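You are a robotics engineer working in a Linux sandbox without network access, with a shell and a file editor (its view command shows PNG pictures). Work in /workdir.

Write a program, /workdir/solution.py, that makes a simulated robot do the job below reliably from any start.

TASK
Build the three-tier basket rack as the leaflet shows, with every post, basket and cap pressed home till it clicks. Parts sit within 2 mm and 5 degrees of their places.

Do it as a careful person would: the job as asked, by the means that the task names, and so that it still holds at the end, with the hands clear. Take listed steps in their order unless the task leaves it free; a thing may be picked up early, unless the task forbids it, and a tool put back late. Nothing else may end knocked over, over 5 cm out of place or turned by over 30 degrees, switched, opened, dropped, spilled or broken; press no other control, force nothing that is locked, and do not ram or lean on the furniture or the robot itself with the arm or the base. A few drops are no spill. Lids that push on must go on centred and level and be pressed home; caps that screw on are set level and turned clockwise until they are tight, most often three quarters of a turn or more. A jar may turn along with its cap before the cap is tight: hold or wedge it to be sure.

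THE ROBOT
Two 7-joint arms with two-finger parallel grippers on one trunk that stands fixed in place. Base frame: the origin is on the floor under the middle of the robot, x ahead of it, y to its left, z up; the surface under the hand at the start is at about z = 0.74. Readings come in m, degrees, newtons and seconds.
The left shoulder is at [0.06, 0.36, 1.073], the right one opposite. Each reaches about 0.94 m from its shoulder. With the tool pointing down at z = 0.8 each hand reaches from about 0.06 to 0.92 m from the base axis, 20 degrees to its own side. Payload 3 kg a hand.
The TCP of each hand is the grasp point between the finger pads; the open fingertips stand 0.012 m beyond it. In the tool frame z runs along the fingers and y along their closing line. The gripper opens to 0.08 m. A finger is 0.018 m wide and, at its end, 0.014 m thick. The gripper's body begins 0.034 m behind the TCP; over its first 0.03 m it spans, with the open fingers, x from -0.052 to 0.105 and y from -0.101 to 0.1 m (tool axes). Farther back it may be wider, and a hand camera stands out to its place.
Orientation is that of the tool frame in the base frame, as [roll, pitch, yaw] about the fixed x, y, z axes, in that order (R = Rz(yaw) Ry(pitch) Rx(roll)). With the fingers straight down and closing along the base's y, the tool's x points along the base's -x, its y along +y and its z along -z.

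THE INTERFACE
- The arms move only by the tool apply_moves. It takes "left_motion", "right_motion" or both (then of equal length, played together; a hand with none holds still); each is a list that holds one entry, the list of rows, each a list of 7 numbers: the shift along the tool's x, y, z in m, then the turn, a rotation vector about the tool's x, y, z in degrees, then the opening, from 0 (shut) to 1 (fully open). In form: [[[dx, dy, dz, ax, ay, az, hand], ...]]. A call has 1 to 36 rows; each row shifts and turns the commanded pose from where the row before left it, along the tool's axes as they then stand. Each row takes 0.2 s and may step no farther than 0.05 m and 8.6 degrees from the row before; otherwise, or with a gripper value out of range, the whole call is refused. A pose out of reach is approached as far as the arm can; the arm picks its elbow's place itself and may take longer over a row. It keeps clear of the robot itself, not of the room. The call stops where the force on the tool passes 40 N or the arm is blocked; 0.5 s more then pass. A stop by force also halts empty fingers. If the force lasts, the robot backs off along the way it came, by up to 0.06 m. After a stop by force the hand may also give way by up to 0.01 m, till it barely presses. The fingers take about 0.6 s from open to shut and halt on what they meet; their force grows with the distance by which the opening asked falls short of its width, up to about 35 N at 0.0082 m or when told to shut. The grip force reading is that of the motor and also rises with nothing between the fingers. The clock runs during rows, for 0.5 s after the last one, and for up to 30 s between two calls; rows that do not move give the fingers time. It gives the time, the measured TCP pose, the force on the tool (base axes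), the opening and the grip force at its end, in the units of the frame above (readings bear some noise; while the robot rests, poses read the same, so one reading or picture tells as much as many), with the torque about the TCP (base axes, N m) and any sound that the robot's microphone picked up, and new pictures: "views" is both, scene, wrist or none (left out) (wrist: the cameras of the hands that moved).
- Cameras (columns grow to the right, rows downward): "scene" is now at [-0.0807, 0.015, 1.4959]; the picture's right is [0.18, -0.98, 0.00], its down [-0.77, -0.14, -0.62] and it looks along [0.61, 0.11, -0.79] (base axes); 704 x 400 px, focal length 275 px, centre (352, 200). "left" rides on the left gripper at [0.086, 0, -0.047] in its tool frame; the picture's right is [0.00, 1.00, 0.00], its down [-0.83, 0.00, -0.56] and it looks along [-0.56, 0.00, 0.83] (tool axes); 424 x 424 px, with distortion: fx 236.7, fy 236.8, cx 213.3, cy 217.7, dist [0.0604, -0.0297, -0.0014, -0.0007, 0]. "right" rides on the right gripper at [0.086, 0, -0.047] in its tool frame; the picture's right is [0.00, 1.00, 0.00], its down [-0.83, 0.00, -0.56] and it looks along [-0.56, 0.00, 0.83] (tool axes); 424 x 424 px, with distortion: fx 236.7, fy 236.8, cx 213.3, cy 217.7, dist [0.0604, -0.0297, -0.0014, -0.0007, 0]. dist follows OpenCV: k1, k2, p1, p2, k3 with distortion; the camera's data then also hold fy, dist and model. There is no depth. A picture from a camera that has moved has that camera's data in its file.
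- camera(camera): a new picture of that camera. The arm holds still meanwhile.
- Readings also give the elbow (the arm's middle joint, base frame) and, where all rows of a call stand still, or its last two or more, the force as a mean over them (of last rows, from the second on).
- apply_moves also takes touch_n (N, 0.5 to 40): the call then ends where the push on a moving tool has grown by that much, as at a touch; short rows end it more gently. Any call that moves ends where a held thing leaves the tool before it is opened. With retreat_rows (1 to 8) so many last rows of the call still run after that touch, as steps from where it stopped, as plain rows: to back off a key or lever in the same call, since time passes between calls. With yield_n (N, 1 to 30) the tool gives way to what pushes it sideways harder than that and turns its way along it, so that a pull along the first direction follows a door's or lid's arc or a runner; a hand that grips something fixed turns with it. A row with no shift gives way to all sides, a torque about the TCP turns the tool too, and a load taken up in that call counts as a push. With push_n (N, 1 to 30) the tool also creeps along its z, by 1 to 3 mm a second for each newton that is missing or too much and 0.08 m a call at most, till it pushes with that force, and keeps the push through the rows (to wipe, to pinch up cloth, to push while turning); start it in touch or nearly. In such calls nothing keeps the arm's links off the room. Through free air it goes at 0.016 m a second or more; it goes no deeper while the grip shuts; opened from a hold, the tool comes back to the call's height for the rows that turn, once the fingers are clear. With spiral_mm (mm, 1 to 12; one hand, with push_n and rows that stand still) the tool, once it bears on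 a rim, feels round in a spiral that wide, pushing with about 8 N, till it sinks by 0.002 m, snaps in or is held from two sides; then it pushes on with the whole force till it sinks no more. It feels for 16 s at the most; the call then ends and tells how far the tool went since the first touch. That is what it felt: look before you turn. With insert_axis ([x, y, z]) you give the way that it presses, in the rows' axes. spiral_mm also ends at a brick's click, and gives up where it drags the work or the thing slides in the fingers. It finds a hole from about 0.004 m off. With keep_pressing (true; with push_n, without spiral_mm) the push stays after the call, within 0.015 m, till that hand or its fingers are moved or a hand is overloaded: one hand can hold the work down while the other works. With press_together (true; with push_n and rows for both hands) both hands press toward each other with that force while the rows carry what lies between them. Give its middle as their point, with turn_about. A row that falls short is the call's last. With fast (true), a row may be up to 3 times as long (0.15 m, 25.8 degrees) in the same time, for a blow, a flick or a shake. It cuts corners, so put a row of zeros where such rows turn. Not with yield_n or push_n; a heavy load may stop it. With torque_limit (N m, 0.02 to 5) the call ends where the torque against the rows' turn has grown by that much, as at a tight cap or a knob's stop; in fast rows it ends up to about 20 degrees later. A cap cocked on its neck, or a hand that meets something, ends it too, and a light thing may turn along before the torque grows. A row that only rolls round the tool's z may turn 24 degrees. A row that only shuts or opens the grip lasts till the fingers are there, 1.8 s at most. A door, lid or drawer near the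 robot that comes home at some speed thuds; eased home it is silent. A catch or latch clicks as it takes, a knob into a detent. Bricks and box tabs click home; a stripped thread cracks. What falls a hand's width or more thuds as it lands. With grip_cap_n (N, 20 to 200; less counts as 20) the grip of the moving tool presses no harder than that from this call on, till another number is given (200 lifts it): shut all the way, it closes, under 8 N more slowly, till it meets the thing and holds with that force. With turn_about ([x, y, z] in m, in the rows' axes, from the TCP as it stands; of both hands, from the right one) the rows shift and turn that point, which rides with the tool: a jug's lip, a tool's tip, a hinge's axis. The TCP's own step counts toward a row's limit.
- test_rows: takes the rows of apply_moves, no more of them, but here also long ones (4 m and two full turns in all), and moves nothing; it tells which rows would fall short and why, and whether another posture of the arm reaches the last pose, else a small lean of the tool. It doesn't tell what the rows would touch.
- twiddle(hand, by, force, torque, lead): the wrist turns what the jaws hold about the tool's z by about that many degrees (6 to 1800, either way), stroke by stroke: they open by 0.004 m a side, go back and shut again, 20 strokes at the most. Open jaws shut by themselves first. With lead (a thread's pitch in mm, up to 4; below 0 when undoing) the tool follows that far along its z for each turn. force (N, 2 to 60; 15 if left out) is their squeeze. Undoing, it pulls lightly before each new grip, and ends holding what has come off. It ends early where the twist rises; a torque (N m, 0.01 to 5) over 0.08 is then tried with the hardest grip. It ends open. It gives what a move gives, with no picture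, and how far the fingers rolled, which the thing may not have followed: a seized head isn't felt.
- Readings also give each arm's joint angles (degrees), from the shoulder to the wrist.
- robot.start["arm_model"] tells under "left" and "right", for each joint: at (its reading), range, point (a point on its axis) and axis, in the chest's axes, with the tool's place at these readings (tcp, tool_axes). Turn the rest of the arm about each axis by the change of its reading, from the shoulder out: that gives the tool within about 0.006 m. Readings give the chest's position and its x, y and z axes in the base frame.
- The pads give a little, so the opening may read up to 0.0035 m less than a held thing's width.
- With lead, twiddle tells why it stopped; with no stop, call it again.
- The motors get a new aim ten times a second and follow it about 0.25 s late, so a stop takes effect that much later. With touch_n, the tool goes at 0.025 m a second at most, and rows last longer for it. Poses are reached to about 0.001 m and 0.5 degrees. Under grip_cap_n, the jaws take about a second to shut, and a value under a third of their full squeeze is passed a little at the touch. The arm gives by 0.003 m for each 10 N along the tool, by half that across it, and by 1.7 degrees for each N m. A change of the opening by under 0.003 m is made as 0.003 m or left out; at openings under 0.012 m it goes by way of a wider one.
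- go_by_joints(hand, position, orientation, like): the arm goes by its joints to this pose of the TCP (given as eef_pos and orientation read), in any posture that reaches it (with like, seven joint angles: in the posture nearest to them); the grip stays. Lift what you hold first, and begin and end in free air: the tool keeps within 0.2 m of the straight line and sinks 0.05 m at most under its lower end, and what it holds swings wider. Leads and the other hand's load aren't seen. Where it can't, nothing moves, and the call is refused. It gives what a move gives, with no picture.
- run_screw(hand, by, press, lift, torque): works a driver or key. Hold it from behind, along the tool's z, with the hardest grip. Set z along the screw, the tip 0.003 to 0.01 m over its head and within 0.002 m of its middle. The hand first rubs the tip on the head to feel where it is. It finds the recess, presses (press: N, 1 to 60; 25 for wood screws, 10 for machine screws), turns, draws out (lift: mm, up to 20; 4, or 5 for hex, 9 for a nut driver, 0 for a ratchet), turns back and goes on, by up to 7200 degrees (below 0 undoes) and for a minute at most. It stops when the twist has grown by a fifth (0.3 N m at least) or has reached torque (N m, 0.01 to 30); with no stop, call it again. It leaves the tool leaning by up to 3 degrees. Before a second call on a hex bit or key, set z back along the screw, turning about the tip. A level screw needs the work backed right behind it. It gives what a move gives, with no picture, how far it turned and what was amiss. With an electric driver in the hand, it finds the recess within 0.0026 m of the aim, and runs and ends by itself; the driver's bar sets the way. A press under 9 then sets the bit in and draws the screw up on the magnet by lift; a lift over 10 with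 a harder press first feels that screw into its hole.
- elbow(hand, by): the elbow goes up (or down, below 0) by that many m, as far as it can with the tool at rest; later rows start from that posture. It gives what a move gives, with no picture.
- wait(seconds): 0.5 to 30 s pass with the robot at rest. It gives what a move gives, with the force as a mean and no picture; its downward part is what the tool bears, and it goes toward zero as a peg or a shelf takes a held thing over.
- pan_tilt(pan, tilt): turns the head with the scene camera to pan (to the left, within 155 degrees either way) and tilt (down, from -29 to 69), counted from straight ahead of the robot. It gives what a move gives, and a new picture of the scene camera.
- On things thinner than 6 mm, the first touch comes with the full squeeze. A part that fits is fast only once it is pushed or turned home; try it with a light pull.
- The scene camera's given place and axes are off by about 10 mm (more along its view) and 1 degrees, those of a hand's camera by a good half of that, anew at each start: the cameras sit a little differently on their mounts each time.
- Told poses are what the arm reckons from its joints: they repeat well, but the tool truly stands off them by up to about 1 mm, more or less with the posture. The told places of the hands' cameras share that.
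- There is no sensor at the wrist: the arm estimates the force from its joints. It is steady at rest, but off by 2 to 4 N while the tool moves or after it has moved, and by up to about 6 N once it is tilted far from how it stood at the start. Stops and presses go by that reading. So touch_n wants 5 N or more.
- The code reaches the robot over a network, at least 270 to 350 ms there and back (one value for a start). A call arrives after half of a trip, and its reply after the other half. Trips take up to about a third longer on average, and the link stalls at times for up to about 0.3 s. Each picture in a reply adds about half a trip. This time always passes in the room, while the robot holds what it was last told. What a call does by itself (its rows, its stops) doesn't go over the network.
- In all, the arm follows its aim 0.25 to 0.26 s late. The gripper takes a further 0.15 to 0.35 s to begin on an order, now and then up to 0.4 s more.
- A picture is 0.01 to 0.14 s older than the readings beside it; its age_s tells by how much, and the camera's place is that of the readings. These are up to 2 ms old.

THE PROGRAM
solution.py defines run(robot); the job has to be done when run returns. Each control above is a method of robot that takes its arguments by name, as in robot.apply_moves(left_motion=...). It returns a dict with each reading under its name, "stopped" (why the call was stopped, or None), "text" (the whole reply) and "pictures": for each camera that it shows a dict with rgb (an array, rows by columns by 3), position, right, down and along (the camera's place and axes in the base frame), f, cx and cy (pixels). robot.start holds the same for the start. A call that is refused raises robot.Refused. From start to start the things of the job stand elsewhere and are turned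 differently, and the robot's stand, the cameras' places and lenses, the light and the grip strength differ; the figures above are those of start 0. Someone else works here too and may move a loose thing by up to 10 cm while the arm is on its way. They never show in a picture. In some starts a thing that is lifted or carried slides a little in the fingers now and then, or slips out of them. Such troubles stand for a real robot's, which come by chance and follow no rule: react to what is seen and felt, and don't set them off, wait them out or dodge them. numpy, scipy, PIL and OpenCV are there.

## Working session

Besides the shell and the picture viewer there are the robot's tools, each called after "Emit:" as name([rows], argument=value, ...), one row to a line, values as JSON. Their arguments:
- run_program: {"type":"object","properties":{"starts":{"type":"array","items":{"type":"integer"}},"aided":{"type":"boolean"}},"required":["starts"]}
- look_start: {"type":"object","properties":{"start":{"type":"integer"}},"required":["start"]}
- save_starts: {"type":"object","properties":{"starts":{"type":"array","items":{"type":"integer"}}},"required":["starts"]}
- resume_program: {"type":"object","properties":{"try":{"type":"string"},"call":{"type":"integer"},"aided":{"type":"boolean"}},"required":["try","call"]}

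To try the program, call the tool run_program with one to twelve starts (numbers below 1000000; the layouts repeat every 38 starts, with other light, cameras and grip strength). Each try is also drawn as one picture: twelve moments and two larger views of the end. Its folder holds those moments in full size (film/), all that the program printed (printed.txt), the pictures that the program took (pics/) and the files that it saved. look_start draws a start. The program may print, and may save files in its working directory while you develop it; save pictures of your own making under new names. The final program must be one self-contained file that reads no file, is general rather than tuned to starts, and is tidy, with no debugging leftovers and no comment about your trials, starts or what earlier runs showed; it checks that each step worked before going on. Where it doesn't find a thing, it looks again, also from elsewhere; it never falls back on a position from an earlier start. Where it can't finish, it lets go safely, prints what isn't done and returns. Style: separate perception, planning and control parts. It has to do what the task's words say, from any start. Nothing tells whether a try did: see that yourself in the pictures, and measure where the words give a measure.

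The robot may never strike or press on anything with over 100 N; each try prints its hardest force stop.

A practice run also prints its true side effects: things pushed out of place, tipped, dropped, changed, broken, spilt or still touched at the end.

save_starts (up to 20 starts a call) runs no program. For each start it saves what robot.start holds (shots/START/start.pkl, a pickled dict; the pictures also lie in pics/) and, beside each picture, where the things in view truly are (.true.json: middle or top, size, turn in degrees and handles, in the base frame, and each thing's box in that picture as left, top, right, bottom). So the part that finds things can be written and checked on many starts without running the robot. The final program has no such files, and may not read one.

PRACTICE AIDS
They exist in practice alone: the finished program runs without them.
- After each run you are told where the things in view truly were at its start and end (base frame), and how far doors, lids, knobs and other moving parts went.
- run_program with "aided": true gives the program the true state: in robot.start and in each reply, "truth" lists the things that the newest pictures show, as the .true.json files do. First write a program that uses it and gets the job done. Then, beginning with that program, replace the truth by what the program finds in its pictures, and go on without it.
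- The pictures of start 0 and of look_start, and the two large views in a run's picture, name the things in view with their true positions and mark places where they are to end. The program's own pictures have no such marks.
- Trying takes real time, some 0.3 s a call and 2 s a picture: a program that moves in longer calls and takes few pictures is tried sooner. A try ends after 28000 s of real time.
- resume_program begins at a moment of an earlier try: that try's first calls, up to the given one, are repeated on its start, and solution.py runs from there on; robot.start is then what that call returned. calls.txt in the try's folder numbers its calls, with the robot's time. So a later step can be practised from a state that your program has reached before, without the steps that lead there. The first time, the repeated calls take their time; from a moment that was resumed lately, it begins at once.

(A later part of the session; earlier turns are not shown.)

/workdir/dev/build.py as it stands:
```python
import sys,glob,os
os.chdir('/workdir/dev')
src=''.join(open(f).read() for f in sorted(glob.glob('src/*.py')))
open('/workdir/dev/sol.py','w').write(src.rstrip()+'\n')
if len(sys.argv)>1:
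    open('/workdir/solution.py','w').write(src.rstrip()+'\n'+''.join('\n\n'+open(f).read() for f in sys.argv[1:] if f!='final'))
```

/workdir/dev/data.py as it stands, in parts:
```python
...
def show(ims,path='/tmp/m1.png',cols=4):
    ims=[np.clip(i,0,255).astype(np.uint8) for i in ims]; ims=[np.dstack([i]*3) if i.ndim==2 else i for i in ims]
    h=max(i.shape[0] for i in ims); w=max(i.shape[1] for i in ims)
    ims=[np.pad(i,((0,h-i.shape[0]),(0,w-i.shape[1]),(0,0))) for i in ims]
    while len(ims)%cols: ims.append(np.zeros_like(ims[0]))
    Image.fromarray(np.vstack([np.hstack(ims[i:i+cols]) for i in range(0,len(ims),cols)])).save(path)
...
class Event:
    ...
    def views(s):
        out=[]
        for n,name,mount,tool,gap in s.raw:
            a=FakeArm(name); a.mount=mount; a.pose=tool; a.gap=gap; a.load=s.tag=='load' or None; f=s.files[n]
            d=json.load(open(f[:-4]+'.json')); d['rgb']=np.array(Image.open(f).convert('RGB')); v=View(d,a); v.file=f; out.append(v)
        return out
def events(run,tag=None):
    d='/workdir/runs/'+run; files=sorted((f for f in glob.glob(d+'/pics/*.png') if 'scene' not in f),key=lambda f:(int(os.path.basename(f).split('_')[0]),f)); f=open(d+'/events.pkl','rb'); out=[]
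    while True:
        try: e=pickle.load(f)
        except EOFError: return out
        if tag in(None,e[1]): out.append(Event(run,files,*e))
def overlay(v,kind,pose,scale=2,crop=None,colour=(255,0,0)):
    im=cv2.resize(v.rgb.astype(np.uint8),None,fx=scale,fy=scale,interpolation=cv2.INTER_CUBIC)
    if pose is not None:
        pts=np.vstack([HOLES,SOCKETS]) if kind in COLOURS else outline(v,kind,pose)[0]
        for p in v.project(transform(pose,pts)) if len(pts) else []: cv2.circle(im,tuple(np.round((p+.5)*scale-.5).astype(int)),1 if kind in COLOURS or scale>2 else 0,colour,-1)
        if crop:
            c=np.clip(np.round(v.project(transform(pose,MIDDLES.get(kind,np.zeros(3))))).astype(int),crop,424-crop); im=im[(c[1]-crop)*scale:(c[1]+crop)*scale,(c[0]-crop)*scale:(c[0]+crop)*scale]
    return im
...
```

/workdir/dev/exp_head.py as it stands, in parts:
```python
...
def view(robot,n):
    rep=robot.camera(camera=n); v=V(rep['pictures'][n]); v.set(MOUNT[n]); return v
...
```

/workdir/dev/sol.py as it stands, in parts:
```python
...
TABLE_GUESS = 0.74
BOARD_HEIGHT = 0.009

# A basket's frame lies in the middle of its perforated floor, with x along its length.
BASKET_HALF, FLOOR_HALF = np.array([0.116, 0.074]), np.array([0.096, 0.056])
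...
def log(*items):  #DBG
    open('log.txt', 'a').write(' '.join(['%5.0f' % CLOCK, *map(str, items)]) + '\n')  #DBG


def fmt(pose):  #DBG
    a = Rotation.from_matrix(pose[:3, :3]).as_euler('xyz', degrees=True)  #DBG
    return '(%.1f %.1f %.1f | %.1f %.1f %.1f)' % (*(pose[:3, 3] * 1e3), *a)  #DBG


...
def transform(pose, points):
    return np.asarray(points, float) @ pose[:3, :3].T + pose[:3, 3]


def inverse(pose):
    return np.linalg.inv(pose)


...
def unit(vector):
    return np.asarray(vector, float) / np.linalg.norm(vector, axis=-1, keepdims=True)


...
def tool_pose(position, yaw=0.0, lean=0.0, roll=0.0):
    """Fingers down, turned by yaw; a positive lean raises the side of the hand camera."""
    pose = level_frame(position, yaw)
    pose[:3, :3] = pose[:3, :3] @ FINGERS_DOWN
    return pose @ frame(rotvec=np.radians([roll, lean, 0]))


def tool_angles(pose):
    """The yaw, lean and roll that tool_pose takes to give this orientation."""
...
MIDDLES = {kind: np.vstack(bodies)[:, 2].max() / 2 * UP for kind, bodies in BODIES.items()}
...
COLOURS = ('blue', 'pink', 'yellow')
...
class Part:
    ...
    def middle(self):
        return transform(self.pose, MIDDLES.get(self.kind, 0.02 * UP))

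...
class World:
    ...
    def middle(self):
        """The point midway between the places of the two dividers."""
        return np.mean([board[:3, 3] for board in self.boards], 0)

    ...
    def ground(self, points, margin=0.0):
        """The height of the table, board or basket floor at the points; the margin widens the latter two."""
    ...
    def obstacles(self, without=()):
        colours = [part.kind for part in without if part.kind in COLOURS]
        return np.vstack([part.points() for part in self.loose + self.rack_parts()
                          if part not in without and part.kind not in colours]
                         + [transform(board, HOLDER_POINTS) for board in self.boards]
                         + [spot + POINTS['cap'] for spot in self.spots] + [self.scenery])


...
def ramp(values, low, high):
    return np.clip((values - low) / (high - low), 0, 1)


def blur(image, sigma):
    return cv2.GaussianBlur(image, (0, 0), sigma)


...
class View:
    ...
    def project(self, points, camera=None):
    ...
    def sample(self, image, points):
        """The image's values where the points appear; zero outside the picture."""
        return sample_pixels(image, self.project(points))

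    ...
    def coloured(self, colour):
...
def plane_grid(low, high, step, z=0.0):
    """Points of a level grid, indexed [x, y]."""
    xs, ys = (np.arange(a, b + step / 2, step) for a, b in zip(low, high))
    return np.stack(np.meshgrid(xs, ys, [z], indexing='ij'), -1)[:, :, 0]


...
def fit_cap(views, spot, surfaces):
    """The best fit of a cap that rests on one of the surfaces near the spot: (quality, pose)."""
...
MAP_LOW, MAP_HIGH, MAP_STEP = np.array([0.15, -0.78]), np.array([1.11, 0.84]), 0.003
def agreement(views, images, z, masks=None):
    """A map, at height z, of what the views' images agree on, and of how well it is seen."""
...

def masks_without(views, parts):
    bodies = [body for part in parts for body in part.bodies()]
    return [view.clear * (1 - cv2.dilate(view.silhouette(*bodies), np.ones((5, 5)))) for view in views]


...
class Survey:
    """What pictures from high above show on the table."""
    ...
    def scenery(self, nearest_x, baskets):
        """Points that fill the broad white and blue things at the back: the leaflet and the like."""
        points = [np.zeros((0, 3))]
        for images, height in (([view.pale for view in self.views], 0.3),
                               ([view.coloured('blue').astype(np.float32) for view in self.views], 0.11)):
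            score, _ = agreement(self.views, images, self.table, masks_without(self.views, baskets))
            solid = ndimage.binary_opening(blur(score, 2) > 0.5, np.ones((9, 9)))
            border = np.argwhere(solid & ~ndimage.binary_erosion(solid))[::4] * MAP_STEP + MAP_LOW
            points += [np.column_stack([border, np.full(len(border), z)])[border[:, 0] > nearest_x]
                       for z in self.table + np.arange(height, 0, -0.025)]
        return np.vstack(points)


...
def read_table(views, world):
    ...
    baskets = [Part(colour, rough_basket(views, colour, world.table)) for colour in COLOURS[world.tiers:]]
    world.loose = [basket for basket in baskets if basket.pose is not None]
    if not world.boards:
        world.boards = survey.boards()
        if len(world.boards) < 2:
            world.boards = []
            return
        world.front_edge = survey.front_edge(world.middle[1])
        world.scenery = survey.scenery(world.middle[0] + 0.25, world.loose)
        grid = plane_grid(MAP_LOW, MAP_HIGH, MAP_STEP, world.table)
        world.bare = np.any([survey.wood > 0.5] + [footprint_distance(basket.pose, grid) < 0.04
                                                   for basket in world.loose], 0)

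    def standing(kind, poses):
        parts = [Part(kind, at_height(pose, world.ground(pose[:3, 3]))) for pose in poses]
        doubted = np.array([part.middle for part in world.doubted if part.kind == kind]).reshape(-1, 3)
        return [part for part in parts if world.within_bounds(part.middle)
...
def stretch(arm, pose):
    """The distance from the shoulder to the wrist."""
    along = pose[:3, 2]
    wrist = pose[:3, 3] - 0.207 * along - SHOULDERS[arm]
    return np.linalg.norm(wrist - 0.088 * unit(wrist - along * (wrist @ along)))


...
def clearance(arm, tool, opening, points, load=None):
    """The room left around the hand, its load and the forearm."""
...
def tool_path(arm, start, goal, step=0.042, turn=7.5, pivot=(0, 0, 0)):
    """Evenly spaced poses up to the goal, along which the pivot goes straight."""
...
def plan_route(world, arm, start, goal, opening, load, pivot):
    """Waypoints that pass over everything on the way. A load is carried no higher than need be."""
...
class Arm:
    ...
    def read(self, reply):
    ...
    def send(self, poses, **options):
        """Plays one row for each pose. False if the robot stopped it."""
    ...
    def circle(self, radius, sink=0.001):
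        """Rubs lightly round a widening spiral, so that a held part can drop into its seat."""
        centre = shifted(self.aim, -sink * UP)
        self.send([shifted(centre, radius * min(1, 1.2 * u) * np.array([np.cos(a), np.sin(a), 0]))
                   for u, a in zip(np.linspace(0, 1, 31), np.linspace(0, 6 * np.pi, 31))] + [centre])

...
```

```bash
cd /workdir/dev; cat > /tmp/t1.py <<'EOF'
from data import *
ims=[]
e=[e for e in events('036_start130','rack') if 355<e.clock<363]; ims+=[x.views[0].rgb for x in e[:1]]
e=[e for e in events('036_start133','spot') if 1020<e.clock<1030][0]; ims+=[v.rgb for v in e.views]
e=[e for e in events('036_start133','locate') if 930<e.clock<935][0]; ims+=[v.rgb for v in e.views]
e=[e for e in events('036_start118','spot') if 1030<e.clock<1040][0]; ims+=[v.rgb for v in e.views]
e=[e for e in events('036_start118','spot') if 415<e.clock<425][0]; ims+=[v.rgb for v in e.views]
show(ims)
EOF
./py -W ignore /tmp/t1.py; grep -v "cap fits" /workdir/runs/036_start118/log.txt | head -52 | cut -c1-150
```

```text
    8    elbow left 0.05 -> 0.05 [ 10. -36. -14.]
   16    elbow left 0.12 -> 0.03 [-19. -46.  -7.]
   22    off 2.5 0.6 (300.0 316.9 1120.0 | 180.0 -10.0 180.0) [-4.3, -53.9, 10.0, 153.8, 7.9, 89.4, 0.0]
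   26    elbow left -0.13 -> -0.07 [ 20. -36.  18.]
   48 calibrated left 6 0.22 [-0.0028 -0.0001  0.0129  0.0051 -0.0032 -0.0002] (458.6 -1.5 750.1 | 0.0 0.0 179.3)
   57    off 2.3 0.5 (420.0 400.0 1120.1 | 180.0 0.0 180.0) [-34.3, -39.5, 23.5, 144.8, 15.2, 72.4, -20.3]
   90 calibrated right 6 0.22 [-0.0049 -0.0039 -0.0007 -0.0002 -0.0025 -0.0001] (456.8 -2.1 750.0 | 0.0 0.0 179.8)
   90    posts [0.7, 0.82, 0.76, 0.74, 0.59, 0.58, 0.61, 0.63, 0.33, 0.19, 0.28]
   90    spots [0.99, 0.99, 0.99, 0.98, 0.37, 0.34]
   90 survey {'post': 8, 'cap': 0, 'divider': 2, 'blue': 1, 'pink': 1, 'yellow': 1} table 0.74 edge 0.246
  116    spot [0.348 0.411 0.74 ] ('cap', '(346.3 405.8 739.5 | 0.6 -1.0 -0.0)')
  129    refined blue (462.4 0.0 750.0 | 0.0 0.0 179.3) (458.4 -1.2 752.3 | 0.4 -0.2 178.8)
  129    spot [0.297 0.108 0.74 ] ('cap', '(297.8 108.7 740.1 | 0.2 -0.5 -0.0)')
  136    off 2.2 0.3 (420.0 413.5 1120.0 | 180.0 0.0 180.0) [-26.6, -36.1, 15.1, 144.6, 9.6, 70.9, -17.4]
  150    spot [ 0.306 -0.129  0.74 ] ('cap', '(308.1 -130.9 741.1 | -0.1 -1.0 0.0)')
  166    spot [ 0.285 -0.468  0.74 ] None
  178    elbow right -0.14 -> -0.06 [-102.  -12.  115.]
  183    elbow right -0.13 -> -0.08 [-112.  -18.  130.]
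  191    refined yellow (560.0 -230.9 750.0 | 0.0 0.0 101.1) (560.5 -228.6 751.8 | 0.7 -0.3 101.1)
  191    spots []
  202    spots []
  217    spots []
  233    spots []
  244    elbow right -0.13 -> -0.03 [-160.  -18.  162.]
  251    spots []
  258    elbow right 0.1 -> 0.08 [-134.   19.  125.]
  260    elbow right 0.08 -> 0.06 [-144.   15.  135.]
  261    elbow right 0.06 -> 0.06 [-144.   15.  135.]
  264    elbow right 0.12 -> 0.06 [-163.   23.  151.]
  265    elbow right 0.06 -> 0.06 [-163.   23.  151.]
  268    elbow right 0.11 -> 0.11 [-160.   33.  146.]
  271    elbow right 0.14 -> 0.12 [-163.   36.  147.]
  272    elbow right 0.12 -> 0.12 [-163.   36.  147.]
  272    untwist right [-163.0, 36.4, 147.2, 140.1, -19.9, 72.9, -4.2]
  286    refined pink (530.7 291.5 750.0 | 0.0 0.0 94.2) (528.1 290.3 751.8 | 0.1 0.2 93.8)
  286    spots []
  299    spots []
  304    elbow left 0.05 -> 0.05 [-18.  25.  22.]
  311    spots [0.35]
  322    spots []
  331    spots []
  339    spots [0.37]
  351    elbow right 0.06 -> 0.03 [17. 14. 19.]
  356    spots [0.44]
  372    spot [ 0.333 -0.018  0.74 ] None
  385    spots [0.56]
  395    spot [0.567 0.06  0.74 ] None
  405    spots [0.45]
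  420    spot [0.351 0.066 0.74 ] None
  434    spots []
  434 stock {'post': 8, 'cap': 3, 'divider': 2, 'blue': 1, 'pink': 1, 'yellow': 1}
  434 site cost 2.9290000000000003
```

View /tmp/m1.png

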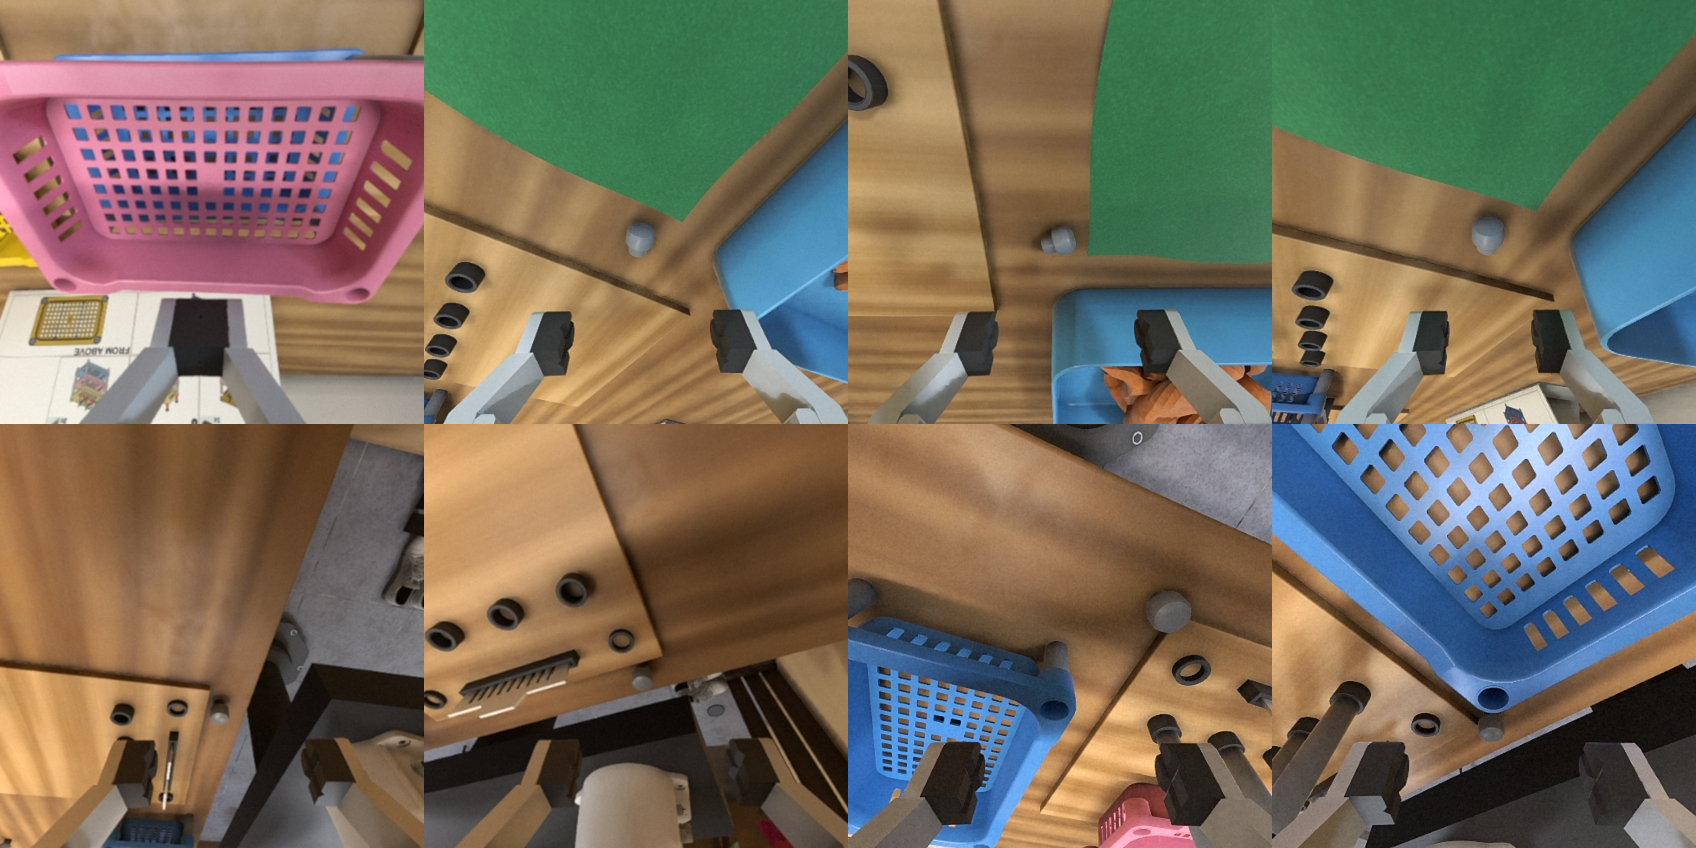

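```bash
cd /workdir/dev; cat > /tmp/t1.py <<'EOF'
from data import *
ims=[]
for s in (133,114,118,120,121,123,137,148):
    e=events(f'036_start{s}','survey')[0]; w=e.world; views=e.views
    grid=plane_grid(MAP_LOW,MAP_HIGH,MAP_STEP,w.table); acc=0; tot=1e-6
    for v in views:
        wt=(v.sample(v.clear,grid)>.99)*ramp(unit(v.position-grid)[...,2],.45,.95)**4; acc=acc+v.sample(v.rgb,grid)*wt[...,None]; tot=tot+wt
    im=(acc/tot[...,None]).astype(np.uint8).copy()
    for p in w.scenery: c=((p[:2]-MAP_LOW)/MAP_STEP).astype(int); cv2.circle(im,(int(c[1]),int(c[0])),1,(255,0,0),-1)
    c=((w.middle[:2]-MAP_LOW)/MAP_STEP).astype(int); cv2.circle(im,(int(c[1]),int(c[0])),3,(255,0,255),-1)
    im=im[::-1,::-1].copy(); cv2.putText(im,str(s),(5,15),0,.5,(255,255,255)); ims.append(im)
show(ims,cols=3)
EOF
./py -W ignore /tmp/t1.py; grep -v "cap fits\|   slide\|   held" /workdir/runs/036_start133/log.txt | grep -n -B8 -A12 -m1 "TROUBLE" | cut -c1-160;  grep -m5 " spot " /workdir/runs/036_start133/log.txt
```

```text
159-  644    heard snap
160-  644    press 24 (552.6 49.0 939.6 | -179.9 0.0 179.7) 0.0
161-  645 pick cap (720.8 525.2 739.1 | 0.4 -0.1 -60.1)
162-  645    grasp left fit -0.06 [0. 0. 0.] 0.103
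163-  652    off 2.5 0.3 (420.0 -407.5 1119.5 | -180.0 0.0 -180.0) [4.9, -36.3, -10.7, 145.3, -6.6, 70.6, -1.2]
164-  656    off 3.9 0.4 (720.6 525.2 832.6 | 180.0 0.0 180.0) [-6.0, 41.0, -9.5, 95.8, 8.6, 44.2, -19.1]
165-  656    follow 0.02 (721.8 531.2 739.1 | 0.4 -0.1 -60.1)
166-  656    locate cap (720.8 525.2 739.1 | 0.4 -0.1 -60.1) -> False
167:  656 TROUBLE the cap is not where it was
168-  692    posts [0.14, 0.08, 0.19]
169-  692    spots [0.99, 0.97, 0.97, 0.89]
170-  692 survey {'post': 0, 'cap': 0, 'divider': 2, 'blue': 0, 'pink': 0, 'yellow': 0} table 0.7395 edge 0.44999999999999996
171-  701    off 2.4 0.3 (620.0 -450.7 841.5 | 180.0 0.0 120.0) [1.9, 24.4, -10.7, 123.8, 8.9, 32.4, 44.8]
172-  705    spot [ 0.63  -0.468  0.739] ('cap', '(629.2 -466.3 740.3 | -0.6 -0.4 0.0)')
173-  717    spot [0.708 0.546 0.739] ('cap', '(715.5 533.2 751.1 | -88.0 -29.9 22.2)')
174-  722    elbow left 0.09 -> 0.06 [ -2. -31. -18.]
175-  724    elbow left 0.06 -> 0.06 [ -2. -31. -18.]
176-  730    spot [ 0.546 -0.405  0.739] ('cap', '(543.7 -405.2 740.3 | -0.7 -0.4 0.0)')
177-  744    spot [0.615 0.525 0.739] ('cap', '(614.2 526.1 764.1 | -179.9 -0.1 -0.0)')
178-  744 stock {'post': 0, 'cap': 4, 'divider': 2, 'blue': 0, 'pink': 0, 'yellow': 0}
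179-  744 pick cap (629.2 -466.3 740.3 | -0.6 -0.4 0.0)
  114    spot [ 0.606 -0.105  0.739] ('cap', '(603.6 -106.6 739.9 | -0.3 -0.7 0.0)')
  125    spot [ 0.546 -0.408  0.739] ('cap', '(543.9 -405.1 740.1 | -0.1 -0.5 0.0)')
  138    spot [0.585 0.225 0.739] ('cap', '(581.1 226.8 749.5 | 0.1 -0.8 -0.0)')
  152    spot [0.615 0.528 0.739] ('cap', '(614.2 525.7 764.0 | -179.9 -0.2 -0.0)')
  705    spot [ 0.63  -0.468  0.739] ('cap', '(629.2 -466.3 740.3 | -0.6 -0.4 0.0)')
```

View /tmp/m1.png

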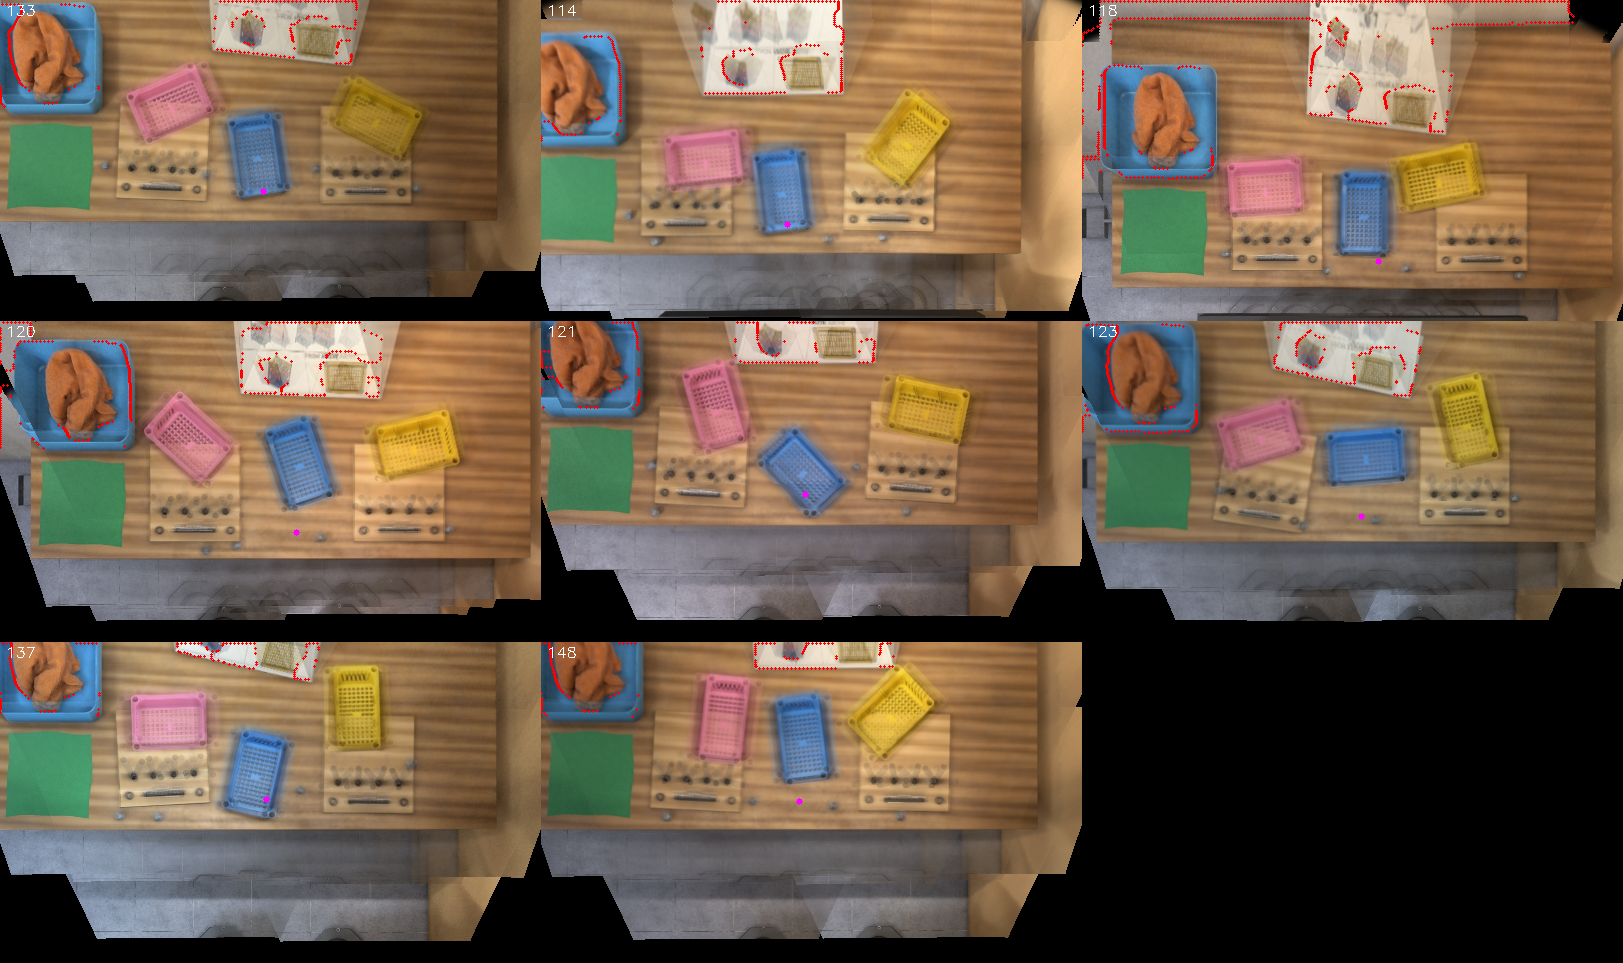

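```bash
cd /workdir/dev; ./pe <<'EOF'
sub('13_survey.py','''        """Points that fill the broad white and blue things at the back: the leaflet and the like."""
        points = [np.zeros((0, 3))]
        for images, height in (([view.pale for view in self.views], 0.3),
                               ([view.coloured('blue').astype(np.float32) for view in self.views], 0.11)):
            score, _ = agreement(self.views, images, self.table, masks_without(self.views, baskets))
            solid = ndimage.binary_opening(blur(score, 2) > 0.5, np.ones((9, 9)))
            border = np.argwhere(solid & ~ndimage.binary_erosion(solid))[::4] * MAP_STEP + MAP_LOW
            points += [np.column_stack([border, np.full(len(border), z)])[border[:, 0] > nearest_x]
                       for z in self.table + np.arange(height, 0, -0.025)]
        return np.vstack(points)
''','''        """Points on the sides of the big things at the back: the white leaflet and the blue tub."""
        masks = masks_without(self.views, baskets)
        at_the_back = plane_grid(MAP_LOW, MAP_HIGH, MAP_STEP)[..., 0] > nearest_x
        white, _ = agreement(self.views, [view.pale for view in self.views], self.table, masks)
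        leaflet = ndimage.binary_opening(blur(white, 2) > 0.5, np.ones((9, 9)))
        blue, _ = agreement(self.views, [view.coloured('blue').astype(np.float32) for view in self.views],
                            self.table + TUB_HEIGHT, masks)
        tub = convex_cover(ndimage.binary_opening((blue > 0.4) & at_the_back, np.ones((3, 3))))
        return np.vstack([self.sides(leaflet & at_the_back, LEAFLET_HEIGHT), self.sides(tub, TUB_HEIGHT)])

    def sides(self, region, height):
        border = np.argwhere(region & ~ndimage.binary_erosion(region)) * MAP_STEP + MAP_LOW
        border = border[np.unique(np.round(border / 0.012), axis=0, return_index=True)[1]]
        return np.vstack([np.column_stack([border, np.full(len(border), z)])
                          for z in self.table + np.arange(height, 0, -0.025)])
''')
sub('13_survey.py','''def masks_without(''','''def convex_cover(mask, least_cells=400):
    """The convex hull of a mask's sizeable patches."""
    labels, _ = ndimage.label(mask)
    cells = np.argwhere(mask & (np.bincount(labels.ravel())[labels] > least_cells))
    cover = np.zeros(mask.shape, np.uint8)
    if len(cells):
        cv2.fillConvexPoly(cover, cv2.convexHull(cells[:, ::-1].astype(np.int32)), 1)
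    return cover > 0


def masks_without(''')
sub('00_head.py','''BOARD_HEIGHT = 0.009
''','''BOARD_HEIGHT = 0.009
LEAFLET_HEIGHT, TUB_HEIGHT = 0.3, 0.11
''')
sub('13_survey.py','survey.scenery(world.middle[0] + 0.25, world.loose)','survey.scenery(world.middle[0] + 0.19, world.loose)')
EOF
cat > /tmp/t1.py <<'EOF'
from data import *
import sol
ims=[]
for s in (133,114,118,120,121,123,137,148,130,134,139,145):
    e=events(f'036_start{s}','survey')[0]; w=e.world; views=e.views
    sc=Survey(views,w.table).scenery(w.middle[0]+.19,[p for p in w.loose if p.kind in COLOURS])
    t=sc[(abs(sc[:,2]-w.table-.11)<.001)]; print(s,len(sc),(t[:,:2].min(0)-w.middle[:2]).round(3))
    grid=plane_grid(MAP_LOW,MAP_HIGH,MAP_STEP,w.table+(.11 if s%2 else .08)); acc=0; tot=1e-6
    for v in views:
        wt=(v.sample(v.clear,grid)>.99)*ramp(unit(v.position-grid)[...,2],.45,.95)**2; acc=acc+v.sample(v.rgb,grid)*wt[...,None]; tot=tot+wt
    im=(acc/tot[...,None]).astype(np.uint8).copy()
    for p in sc: c=((p[:2]-MAP_LOW)/MAP_STEP).astype(int); cv2.circle(im,(int(c[1]),int(c[0])),1,(255,0,0),-1)
    im=im[::-1,::-1][:200,:400].copy(); cv2.putText(im,str(s),(5,15),0,.5,(255,255,255)); ims.append(im)
show(ims,cols=4)
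EOF
./py -W ignore /tmp/t1.py
```

```text
133 2239 [0.192 0.46 ]
114 2626 [0.19  0.455]
118 6292 [0.206 0.484]
120 3382 [0.192 0.464]
121 1577 [0.192 0.462]
123 2590 [0.191 0.463]
137 1416 [0.19  0.475]
148 1358 [0.2   0.453]
130 2926 [0.19  0.459]
134 2477 [0.19  0.464]
139 2272 [0.192 0.459]
145 2265 [0.19  0.468]
```

View /tmp/m1.png

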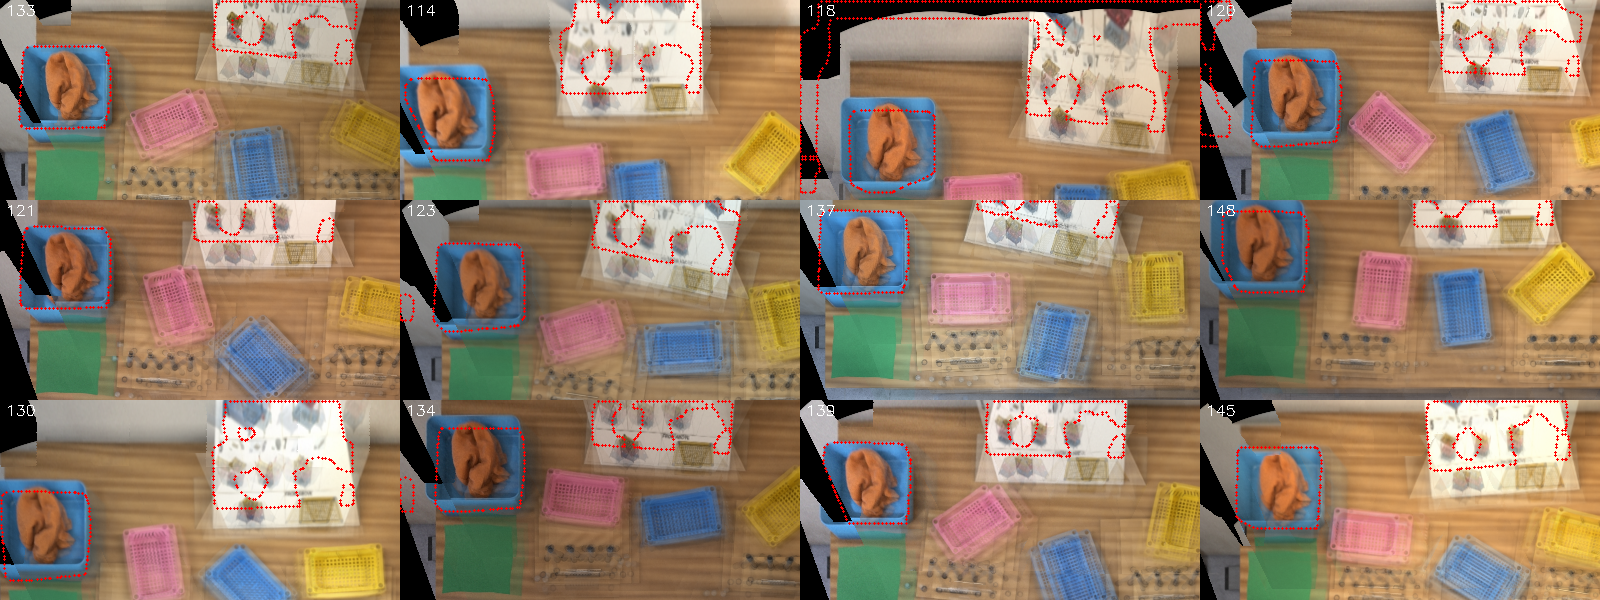

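```bash
cd /workdir/dev; ./pe <<'EOF'
sub('13_survey.py','''        blue, _ = agreement(self.views, [view.coloured('blue').astype(np.float32) for view in self.views],
                            self.table + TUB_HEIGHT, masks)
        tub = convex_cover(ndimage.binary_opening((blue > 0.4) & at_the_back, np.ones((3, 3))))
''','''        blue = [view.coloured('blue').astype(np.float32) for view in self.views]
        foot, rim = (convex_cover((agreement(self.views, blue, z, masks)[0] > 0.4) & at_the_back)
                     for z in (self.table, self.table + TUB_HEIGHT))
        tub = rim & ndimage.binary_dilation(foot, iterations=5)
''')
sub('13_survey.py','''    labels, _ = ndimage.label(mask)
    cells = np.argwhere(mask & (np.bincount(labels.ravel())[labels] > least_cells))''','''    labels, _ = ndimage.label(ndimage.binary_opening(mask, np.ones((3, 3))))
    cells = np.argwhere((labels > 0) & (np.bincount(labels.ravel())[labels] > least_cells))''')
EOF
./py -W ignore /tmp/t1.py | tr '\n' ';'
cat > /tmp/t2.py <<'EOF'
from data import *
e=[e for e in events('036_start118','state') if 1120<e.clock<1130][0]; w=e.world
print(fmt(w.rack)); 
for n,a in e.arms.items(): print(n,fmt(a[3]),a[4],tool_angles(a[3]))
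start=e.arms['left'][3]; goal=tool_pose((.6456,.0211,.8331))
pts=w.obstacles()
r=plan_route(w,'left',start,goal,.036,None,(0,0,0))
for p in [start]+r: print(fmt(p),round(clearance('left',p,.036,pts),3),round(stretch('left',p),3))
EOF
./py -W ignore /tmp/t2.py; awk '$1==1131' /workdir/runs/036_start118/log.txt | head -1 | cut -c150-
```

```text
133 2204 [0.222 0.476];114 2556 [0.221 0.482];118 6272 [0.236 0.484];120 3347 [0.231 0.476];121 1537 [0.219 0.483];123 2550 [0.236 0.479];137 1391 [0.217 0.484];148 1323 [0.226 0.465];130 2886 [0.232 0.474];134 2432 [0.224 0.485];139 2237 [0.213 0.477];145 2250 [0.221 0.471];(350.3 -56.5 926.0 | 0.0 0.0 88.6)
left (182.7 -191.0 880.8 | 179.9 0.2 -160.0) 0.06 [20.0002 -0.2    -0.1   ]
right (420.0 -506.5 1120.0 | 180.0 0.0 180.0) 0.06 [0. 0. 0.]
(182.7 -191.0 880.8 | 179.9 0.2 -160.0) 0.03 0.477
(182.7 -191.0 967.1 | 179.9 0.2 -160.0) 0.03 0.488
(218.3 -174.7 1010.0 | 179.9 0.2 -161.5) 0.03 0.492
(253.9 -158.4 1010.0 | 179.9 0.2 -163.1) 0.029 0.488
(289.5 -142.1 1010.0 | 179.9 0.2 -164.6) 0.028 0.486
(325.1 -125.7 1010.0 | 179.9 0.1 -166.2) 0.029 0.487
(360.7 -109.4 1010.0 | 179.9 0.1 -167.7) 0.03 0.491
(396.3 -93.1 1010.0 | 179.9 0.1 -169.2) 0.028 0.498
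(432.0 -76.8 1010.0 | 180.0 0.1 -170.8) 0.03 0.507
(467.6 -60.5 1010.0 | 180.0 0.1 -172.3) 0.03 0.518
(503.2 -44.2 965.0 | 180.0 0.1 -173.8) 0.03 0.521
(538.8 -27.8 965.0 | 180.0 0.0 -175.4) 0.029 0.537
(574.4 -11.5 965.0 | 180.0 0.0 -176.9) 0.03 0.555
(610.0 4.8 905.0 | 180.0 0.0 -178.5) 0.03 0.568
(645.6 21.1 875.0 | 180.0 0.0 180.0) 0.03 0.589
(645.6 21.1 833.1 | 180.0 0.0 180.0) 0.03 0.59
 is now the measured one (320.4 -101.1 923.5 | -178.9 2.6 -166.8) 0.036
```

```bash
cd /workdir/dev; cat resume.py; awk '$0~/ 11(1[0-9]|2[0-9]|3[01])\.[0-9]/' /workdir/runs/036_start118/calls.txt | cut -c1-140 | tail -22; grep -h -m2 "test_rows" -r /workdir/runs/00*/solution.py | head -3
```

```text
"""resume.py RUN CLOCK [experiment.py] [call]: writes a solution.py that takes up the state dumped last before CLOCK."""
import sys,pickle,base64,subprocess,zlib
run,clock=sys.argv[1],float(sys.argv[2]); f=open(f'/workdir/runs/{run}/events.pkl','rb'); best=None
while True:
    try: e=pickle.load(f)
    except EOFError: break
    if e[1]=='state' and e[0]<=clock+.6: best=e
calls=[l.split() for l in open(f'/workdir/runs/{run}/calls.txt') if l[0].isdigit() or l.lstrip()[:1].isdigit()]
call=min((c for c in calls if c[3]!='camera'),key=lambda c:abs(float(c[1])-best[0]))
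body=open(sys.argv[3]).read() if len(sys.argv)>3 and sys.argv[3]!='-' else 'def experiment(b, robot):\n    b.build(); b.finish(); print("left", b.world.left_to_do())\n'
open('/tmp/tail.py','w').write(f'''import base64,zlib
STATE=pickle.loads(zlib.decompress(base64.b64decode("{base64.b64encode(zlib.compress(pickle.dumps(best[3]))).decode()}")))
def unplain(x):
    if isinstance(x,list): return [unplain(i) for i in x]
    if isinstance(x,tuple) and len(x)==2 and x[0] in('World','Part'):
        cls={{'World':World,'Part':Part}}[x[0]]; return cls(**{{k:unplain(v) for k,v in x[1].items() if k in cls.__dataclass_fields__}})
    return x
{body}
def run(robot):
    robot.start.setdefault('pictures',{{}})
    b=Builder(robot); b.world=unplain(STATE['world']); b.surveyed=STATE['surveyed']; b.calibrated=set(SIDES); b.surveys=1; b.first_views=[]
    for n,(mount,load,gap,aim,opening) in STATE['arms'].items():
        a=b.arms[n]; a.mount,a.load,a.held_gap,a.opening=mount,unplain(load),gap,opening; a.taken_at=shifted(aim,-.025*UP)
        if difference(aim,a.pose)[0]<.002: a.aim=aim
    experiment(b,robot)
''')
subprocess.run(['python3','/workdir/dev/build.py','/tmp/tail.py'])
print('state at',best[0],'-> call',call[:4])
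598 1110.0 s camera
599 1113.3 s apply_moves
600 1115.7 s apply_moves
601 1118.6 s apply_moves
602 1121.4 s apply_moves
603 1121.8 s camera
604 1125.0 s apply_moves
605 1125.4 s camera
606 1128.6 s apply_moves
607 1130.8 s apply_moves
```

```bash
cd /workdir/dev; cat > /tmp/exp.py <<'EOF'
def experiment(b, robot):
    a=b.arms['left']; print(a.joints,a.elbow,fmt(a.pose))
    route=plan_route(b.world,'left',a.aim,tool_pose((.6456,.0211,.8331)),.036,None,(0,0,0))
    poses=[pose for start, goal in zip([a.aim, *route], route) for pose in tool_path('left', start, goal, .042)]
    rows=[]
    for before, after in zip([a.aim, *poses], poses):
        move = inverse(before) @ after
        rows.append([*move[:3, 3], *Rotation.from_matrix(move[:3, :3]).as_rotvec(degrees=True), .5])
    r=robot.test_rows(left_motion=[rows]); print({k:v for k,v in r.items() if k!='pictures'})
    for p in poses[:4]:
        a.send([p,p]); print(fmt(p),fmt(a.pose),a.joints,a.elbow,a.stopped)
    print(robot.camera(camera='scene')['text'][-200:])
EOF
python3 resume.py 036_start118 1125.4 /tmp/exp.py
```

```text
state at 1125.0 -> call ['604', '1125.0', 's', 'apply_moves']
```

Emit:
resume_program(try="036_start118", call=605)

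```text
start 118: the program ran to its end; ended at 1132 s after 6 calls; force stops 0; side effects: none; picture: runs/037_start118/film.png
truly, at the start (base frame, m): footed blue basket middle [0.459, -0.002, 0.767], turned -1.0 degrees; white basket divider middle [0.332, 0.255, 0.774], turned -90.0 degrees; white basket divider middle [0.332, -0.355, 0.774], turned -90.0 degrees; pink basket middle [0.529, 0.289, 0.772], turned 94.0 degrees; yellow basket middle [0.561, -0.229, 0.772], turned -79.0 degrees; grey post middle [0.39, 0.345, 0.793], turned 90.0 degrees; grey post middle [0.39, 0.285, 0.793], turned 90.0 degrees; grey post middle [0.39, 0.225, 0.793], turned 90.0 degrees; grey post middle [0.39, 0.165, 0.793], turned 90.0 degrees; grey post middle [0.39, -0.265, 0.793], turned 90.0 degrees; grey post middle [0.39, -0.325, 0.793], turned 90.0 degrees; grey post middle [0.39, -0.385, 0.793], turned 90.0 degrees; grey post middle [0.39, -0.445, 0.793], turned 90.0 degrees; grey dome cap middle [0.347, 0.405, 0.752], turned 3.0 degrees; grey dome cap middle [0.298, 0.108, 0.752], turned 28.0 degrees; grey dome cap middle [0.309, -0.132, 0.752], turned -67.0 degrees
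truly, at the end (base frame, m): footed blue basket middle [0.351, -0.056, 0.767], turned -92.0 degrees; white basket divider middle [0.332, 0.255, 0.774], turned -90.0 degrees; white basket divider middle [0.332, -0.355, 0.774], turned -90.0 degrees; pink basket middle [0.351, -0.056, 0.859], turned -92.0 degrees; yellow basket middle [0.351, -0.056, 0.947], turned -92.0 degrees; grey post middle [0.292, 0.05, 0.826], turned 114.0 degrees; grey post middle [0.409, -0.162, 0.826], turned 109.0 degrees; grey post middle [0.285, -0.158, 0.826], turned 138.0 degrees; grey dome cap middle [0.347, 0.405, 0.752], turned 3.0 degrees; grey dome cap middle [0.527, -0.452, 0.761], turned -65.0 degrees; grey dome cap middle [0.286, -0.463, 0.752], turned -157.0 degrees; yellow basket board middle [0.445, -0.355, 0.751], turned -90.0 degrees
[52.2, 20.9, 25.2, 123.9, -14.7, 38.0, 107.5] [0.144, 0.1939, 1.3422] (182.9 -191.1 880.7 | -180.0 0.2 -160.1)
{'stopped': None, 'text': 'left hand would fall short: row 4, 5 (row 4: the arm would meet the other arm; short by 0.029 m and 1.0 degrees; another posture of the arm reaches the last pose)', 'left hand would fall short': 'row 4, 5 (row 4: the arm would meet the other arm; short by 0.029 m and 1.0 degrees; another posture of the arm reaches the last pose)'}
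(182.7 -191.0 909.6 | 179.9 0.2 -160.0) (183.2 -191.6 909.2 | -180.0 0.2 -160.1) [51.2, 17.6, 26.5, 123.5, -12.2, 41.3, 105.8] [0.1349, 0.2079, 1.352] None
(182.7 -191.0 938.4 | 179.9 0.2 -160.0) (182.8 -191.6 938.3 | -180.0 0.2 -160.1) [50.5, 14.4, 27.6, 122.8, -9.7, 44.8, 104.1] [0.1259, 0.221, 1.361] None
(182.7 -191.0 967.1 | 179.9 0.2 -160.0) (183.1 -191.2 965.1 | -180.0 0.2 -160.1) [49.9, 11.6, 28.3, 121.9, -7.6, 48.1, 102.7] [0.1172, 0.2319, 1.3681] None
(200.5 -182.8 988.6 | 179.9 0.2 -160.8) (183.0 -191.2 964.9 | -180.0 0.2 -160.1) [49.9, 11.6, 28.3, 121.9, -7.7, 48.1, 102.7] [0.1172, 0.2319, 1.3681] None
taken
```

```bash
cd /workdir/dev; cat > /tmp/t2.py <<'EOF'
from data import *
import sol
ims=[]
for e in [e for e in events('036_start118','spot') if e.spot[1]<-.46]:
    vs=e.views; q,p=fit_cap(vs,e.spot,{round(float(e.world.ground(e.spot,m)),4) for m in (.02,-.02)}); print(e.clock,round(q,2),fmt(p),[ (fmt(v.tool)) for v in vs])
    for v in vs:
        ims.append(overlay(v,'cap',p,5,30)); c=np.clip(np.round(v.project(transform(p,MIDDLES['cap']))).astype(int),30,394)
        ims.append(cv2.resize(v.grey[c[1]-30:c[1]+30,c[0]-30:c[0]+30]*255,None,fx=5,fy=5))
show(ims)
allq=[]
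for r in glob.glob('/workdir/runs/036_*/log.txt'):
    L=open(r).read().split('\n')
    for a,b in zip(L,L[1:]):
        if 'cap fits' in a: allq.append((max(x[0] for x in eval(a.split('cap fits')[1])),'None' in b))
print(sorted(q for q,n in allq if n)); print(sorted(q for q,n in allq if not n)[:25])
EOF
./py -W ignore /tmp/t2.py
```

```text
165.7 0.83 (284.6 -462.9 740.4 | 0.1 -0.2 -0.0) ['(307.4 -585.2 881.8 | -180.0 0.2 -80.1)', '(349.0 -492.6 881.6 | 179.8 0.1 -19.7)']
1035.1 0.95 (284.2 -462.7 740.7 | -0.0 -0.2 0.0) ['(305.8 -583.5 882.0 | -179.8 -0.3 -80.0)', '(351.0 -488.2 881.6 | 180.0 -0.2 -19.9)']
[0.29, 0.49, 0.51, 0.55, 0.83, 0.95]
[1.44, 1.47, 1.58, 1.59, 1.61, 1.63, 1.66, 1.68, 1.68, 1.72, 1.73, 1.74, 1.75, 1.75, 1.75, 1.76, 1.77, 1.78, 1.78, 1.78, 1.78, 1.78, 1.8, 1.81, 1.81]
```

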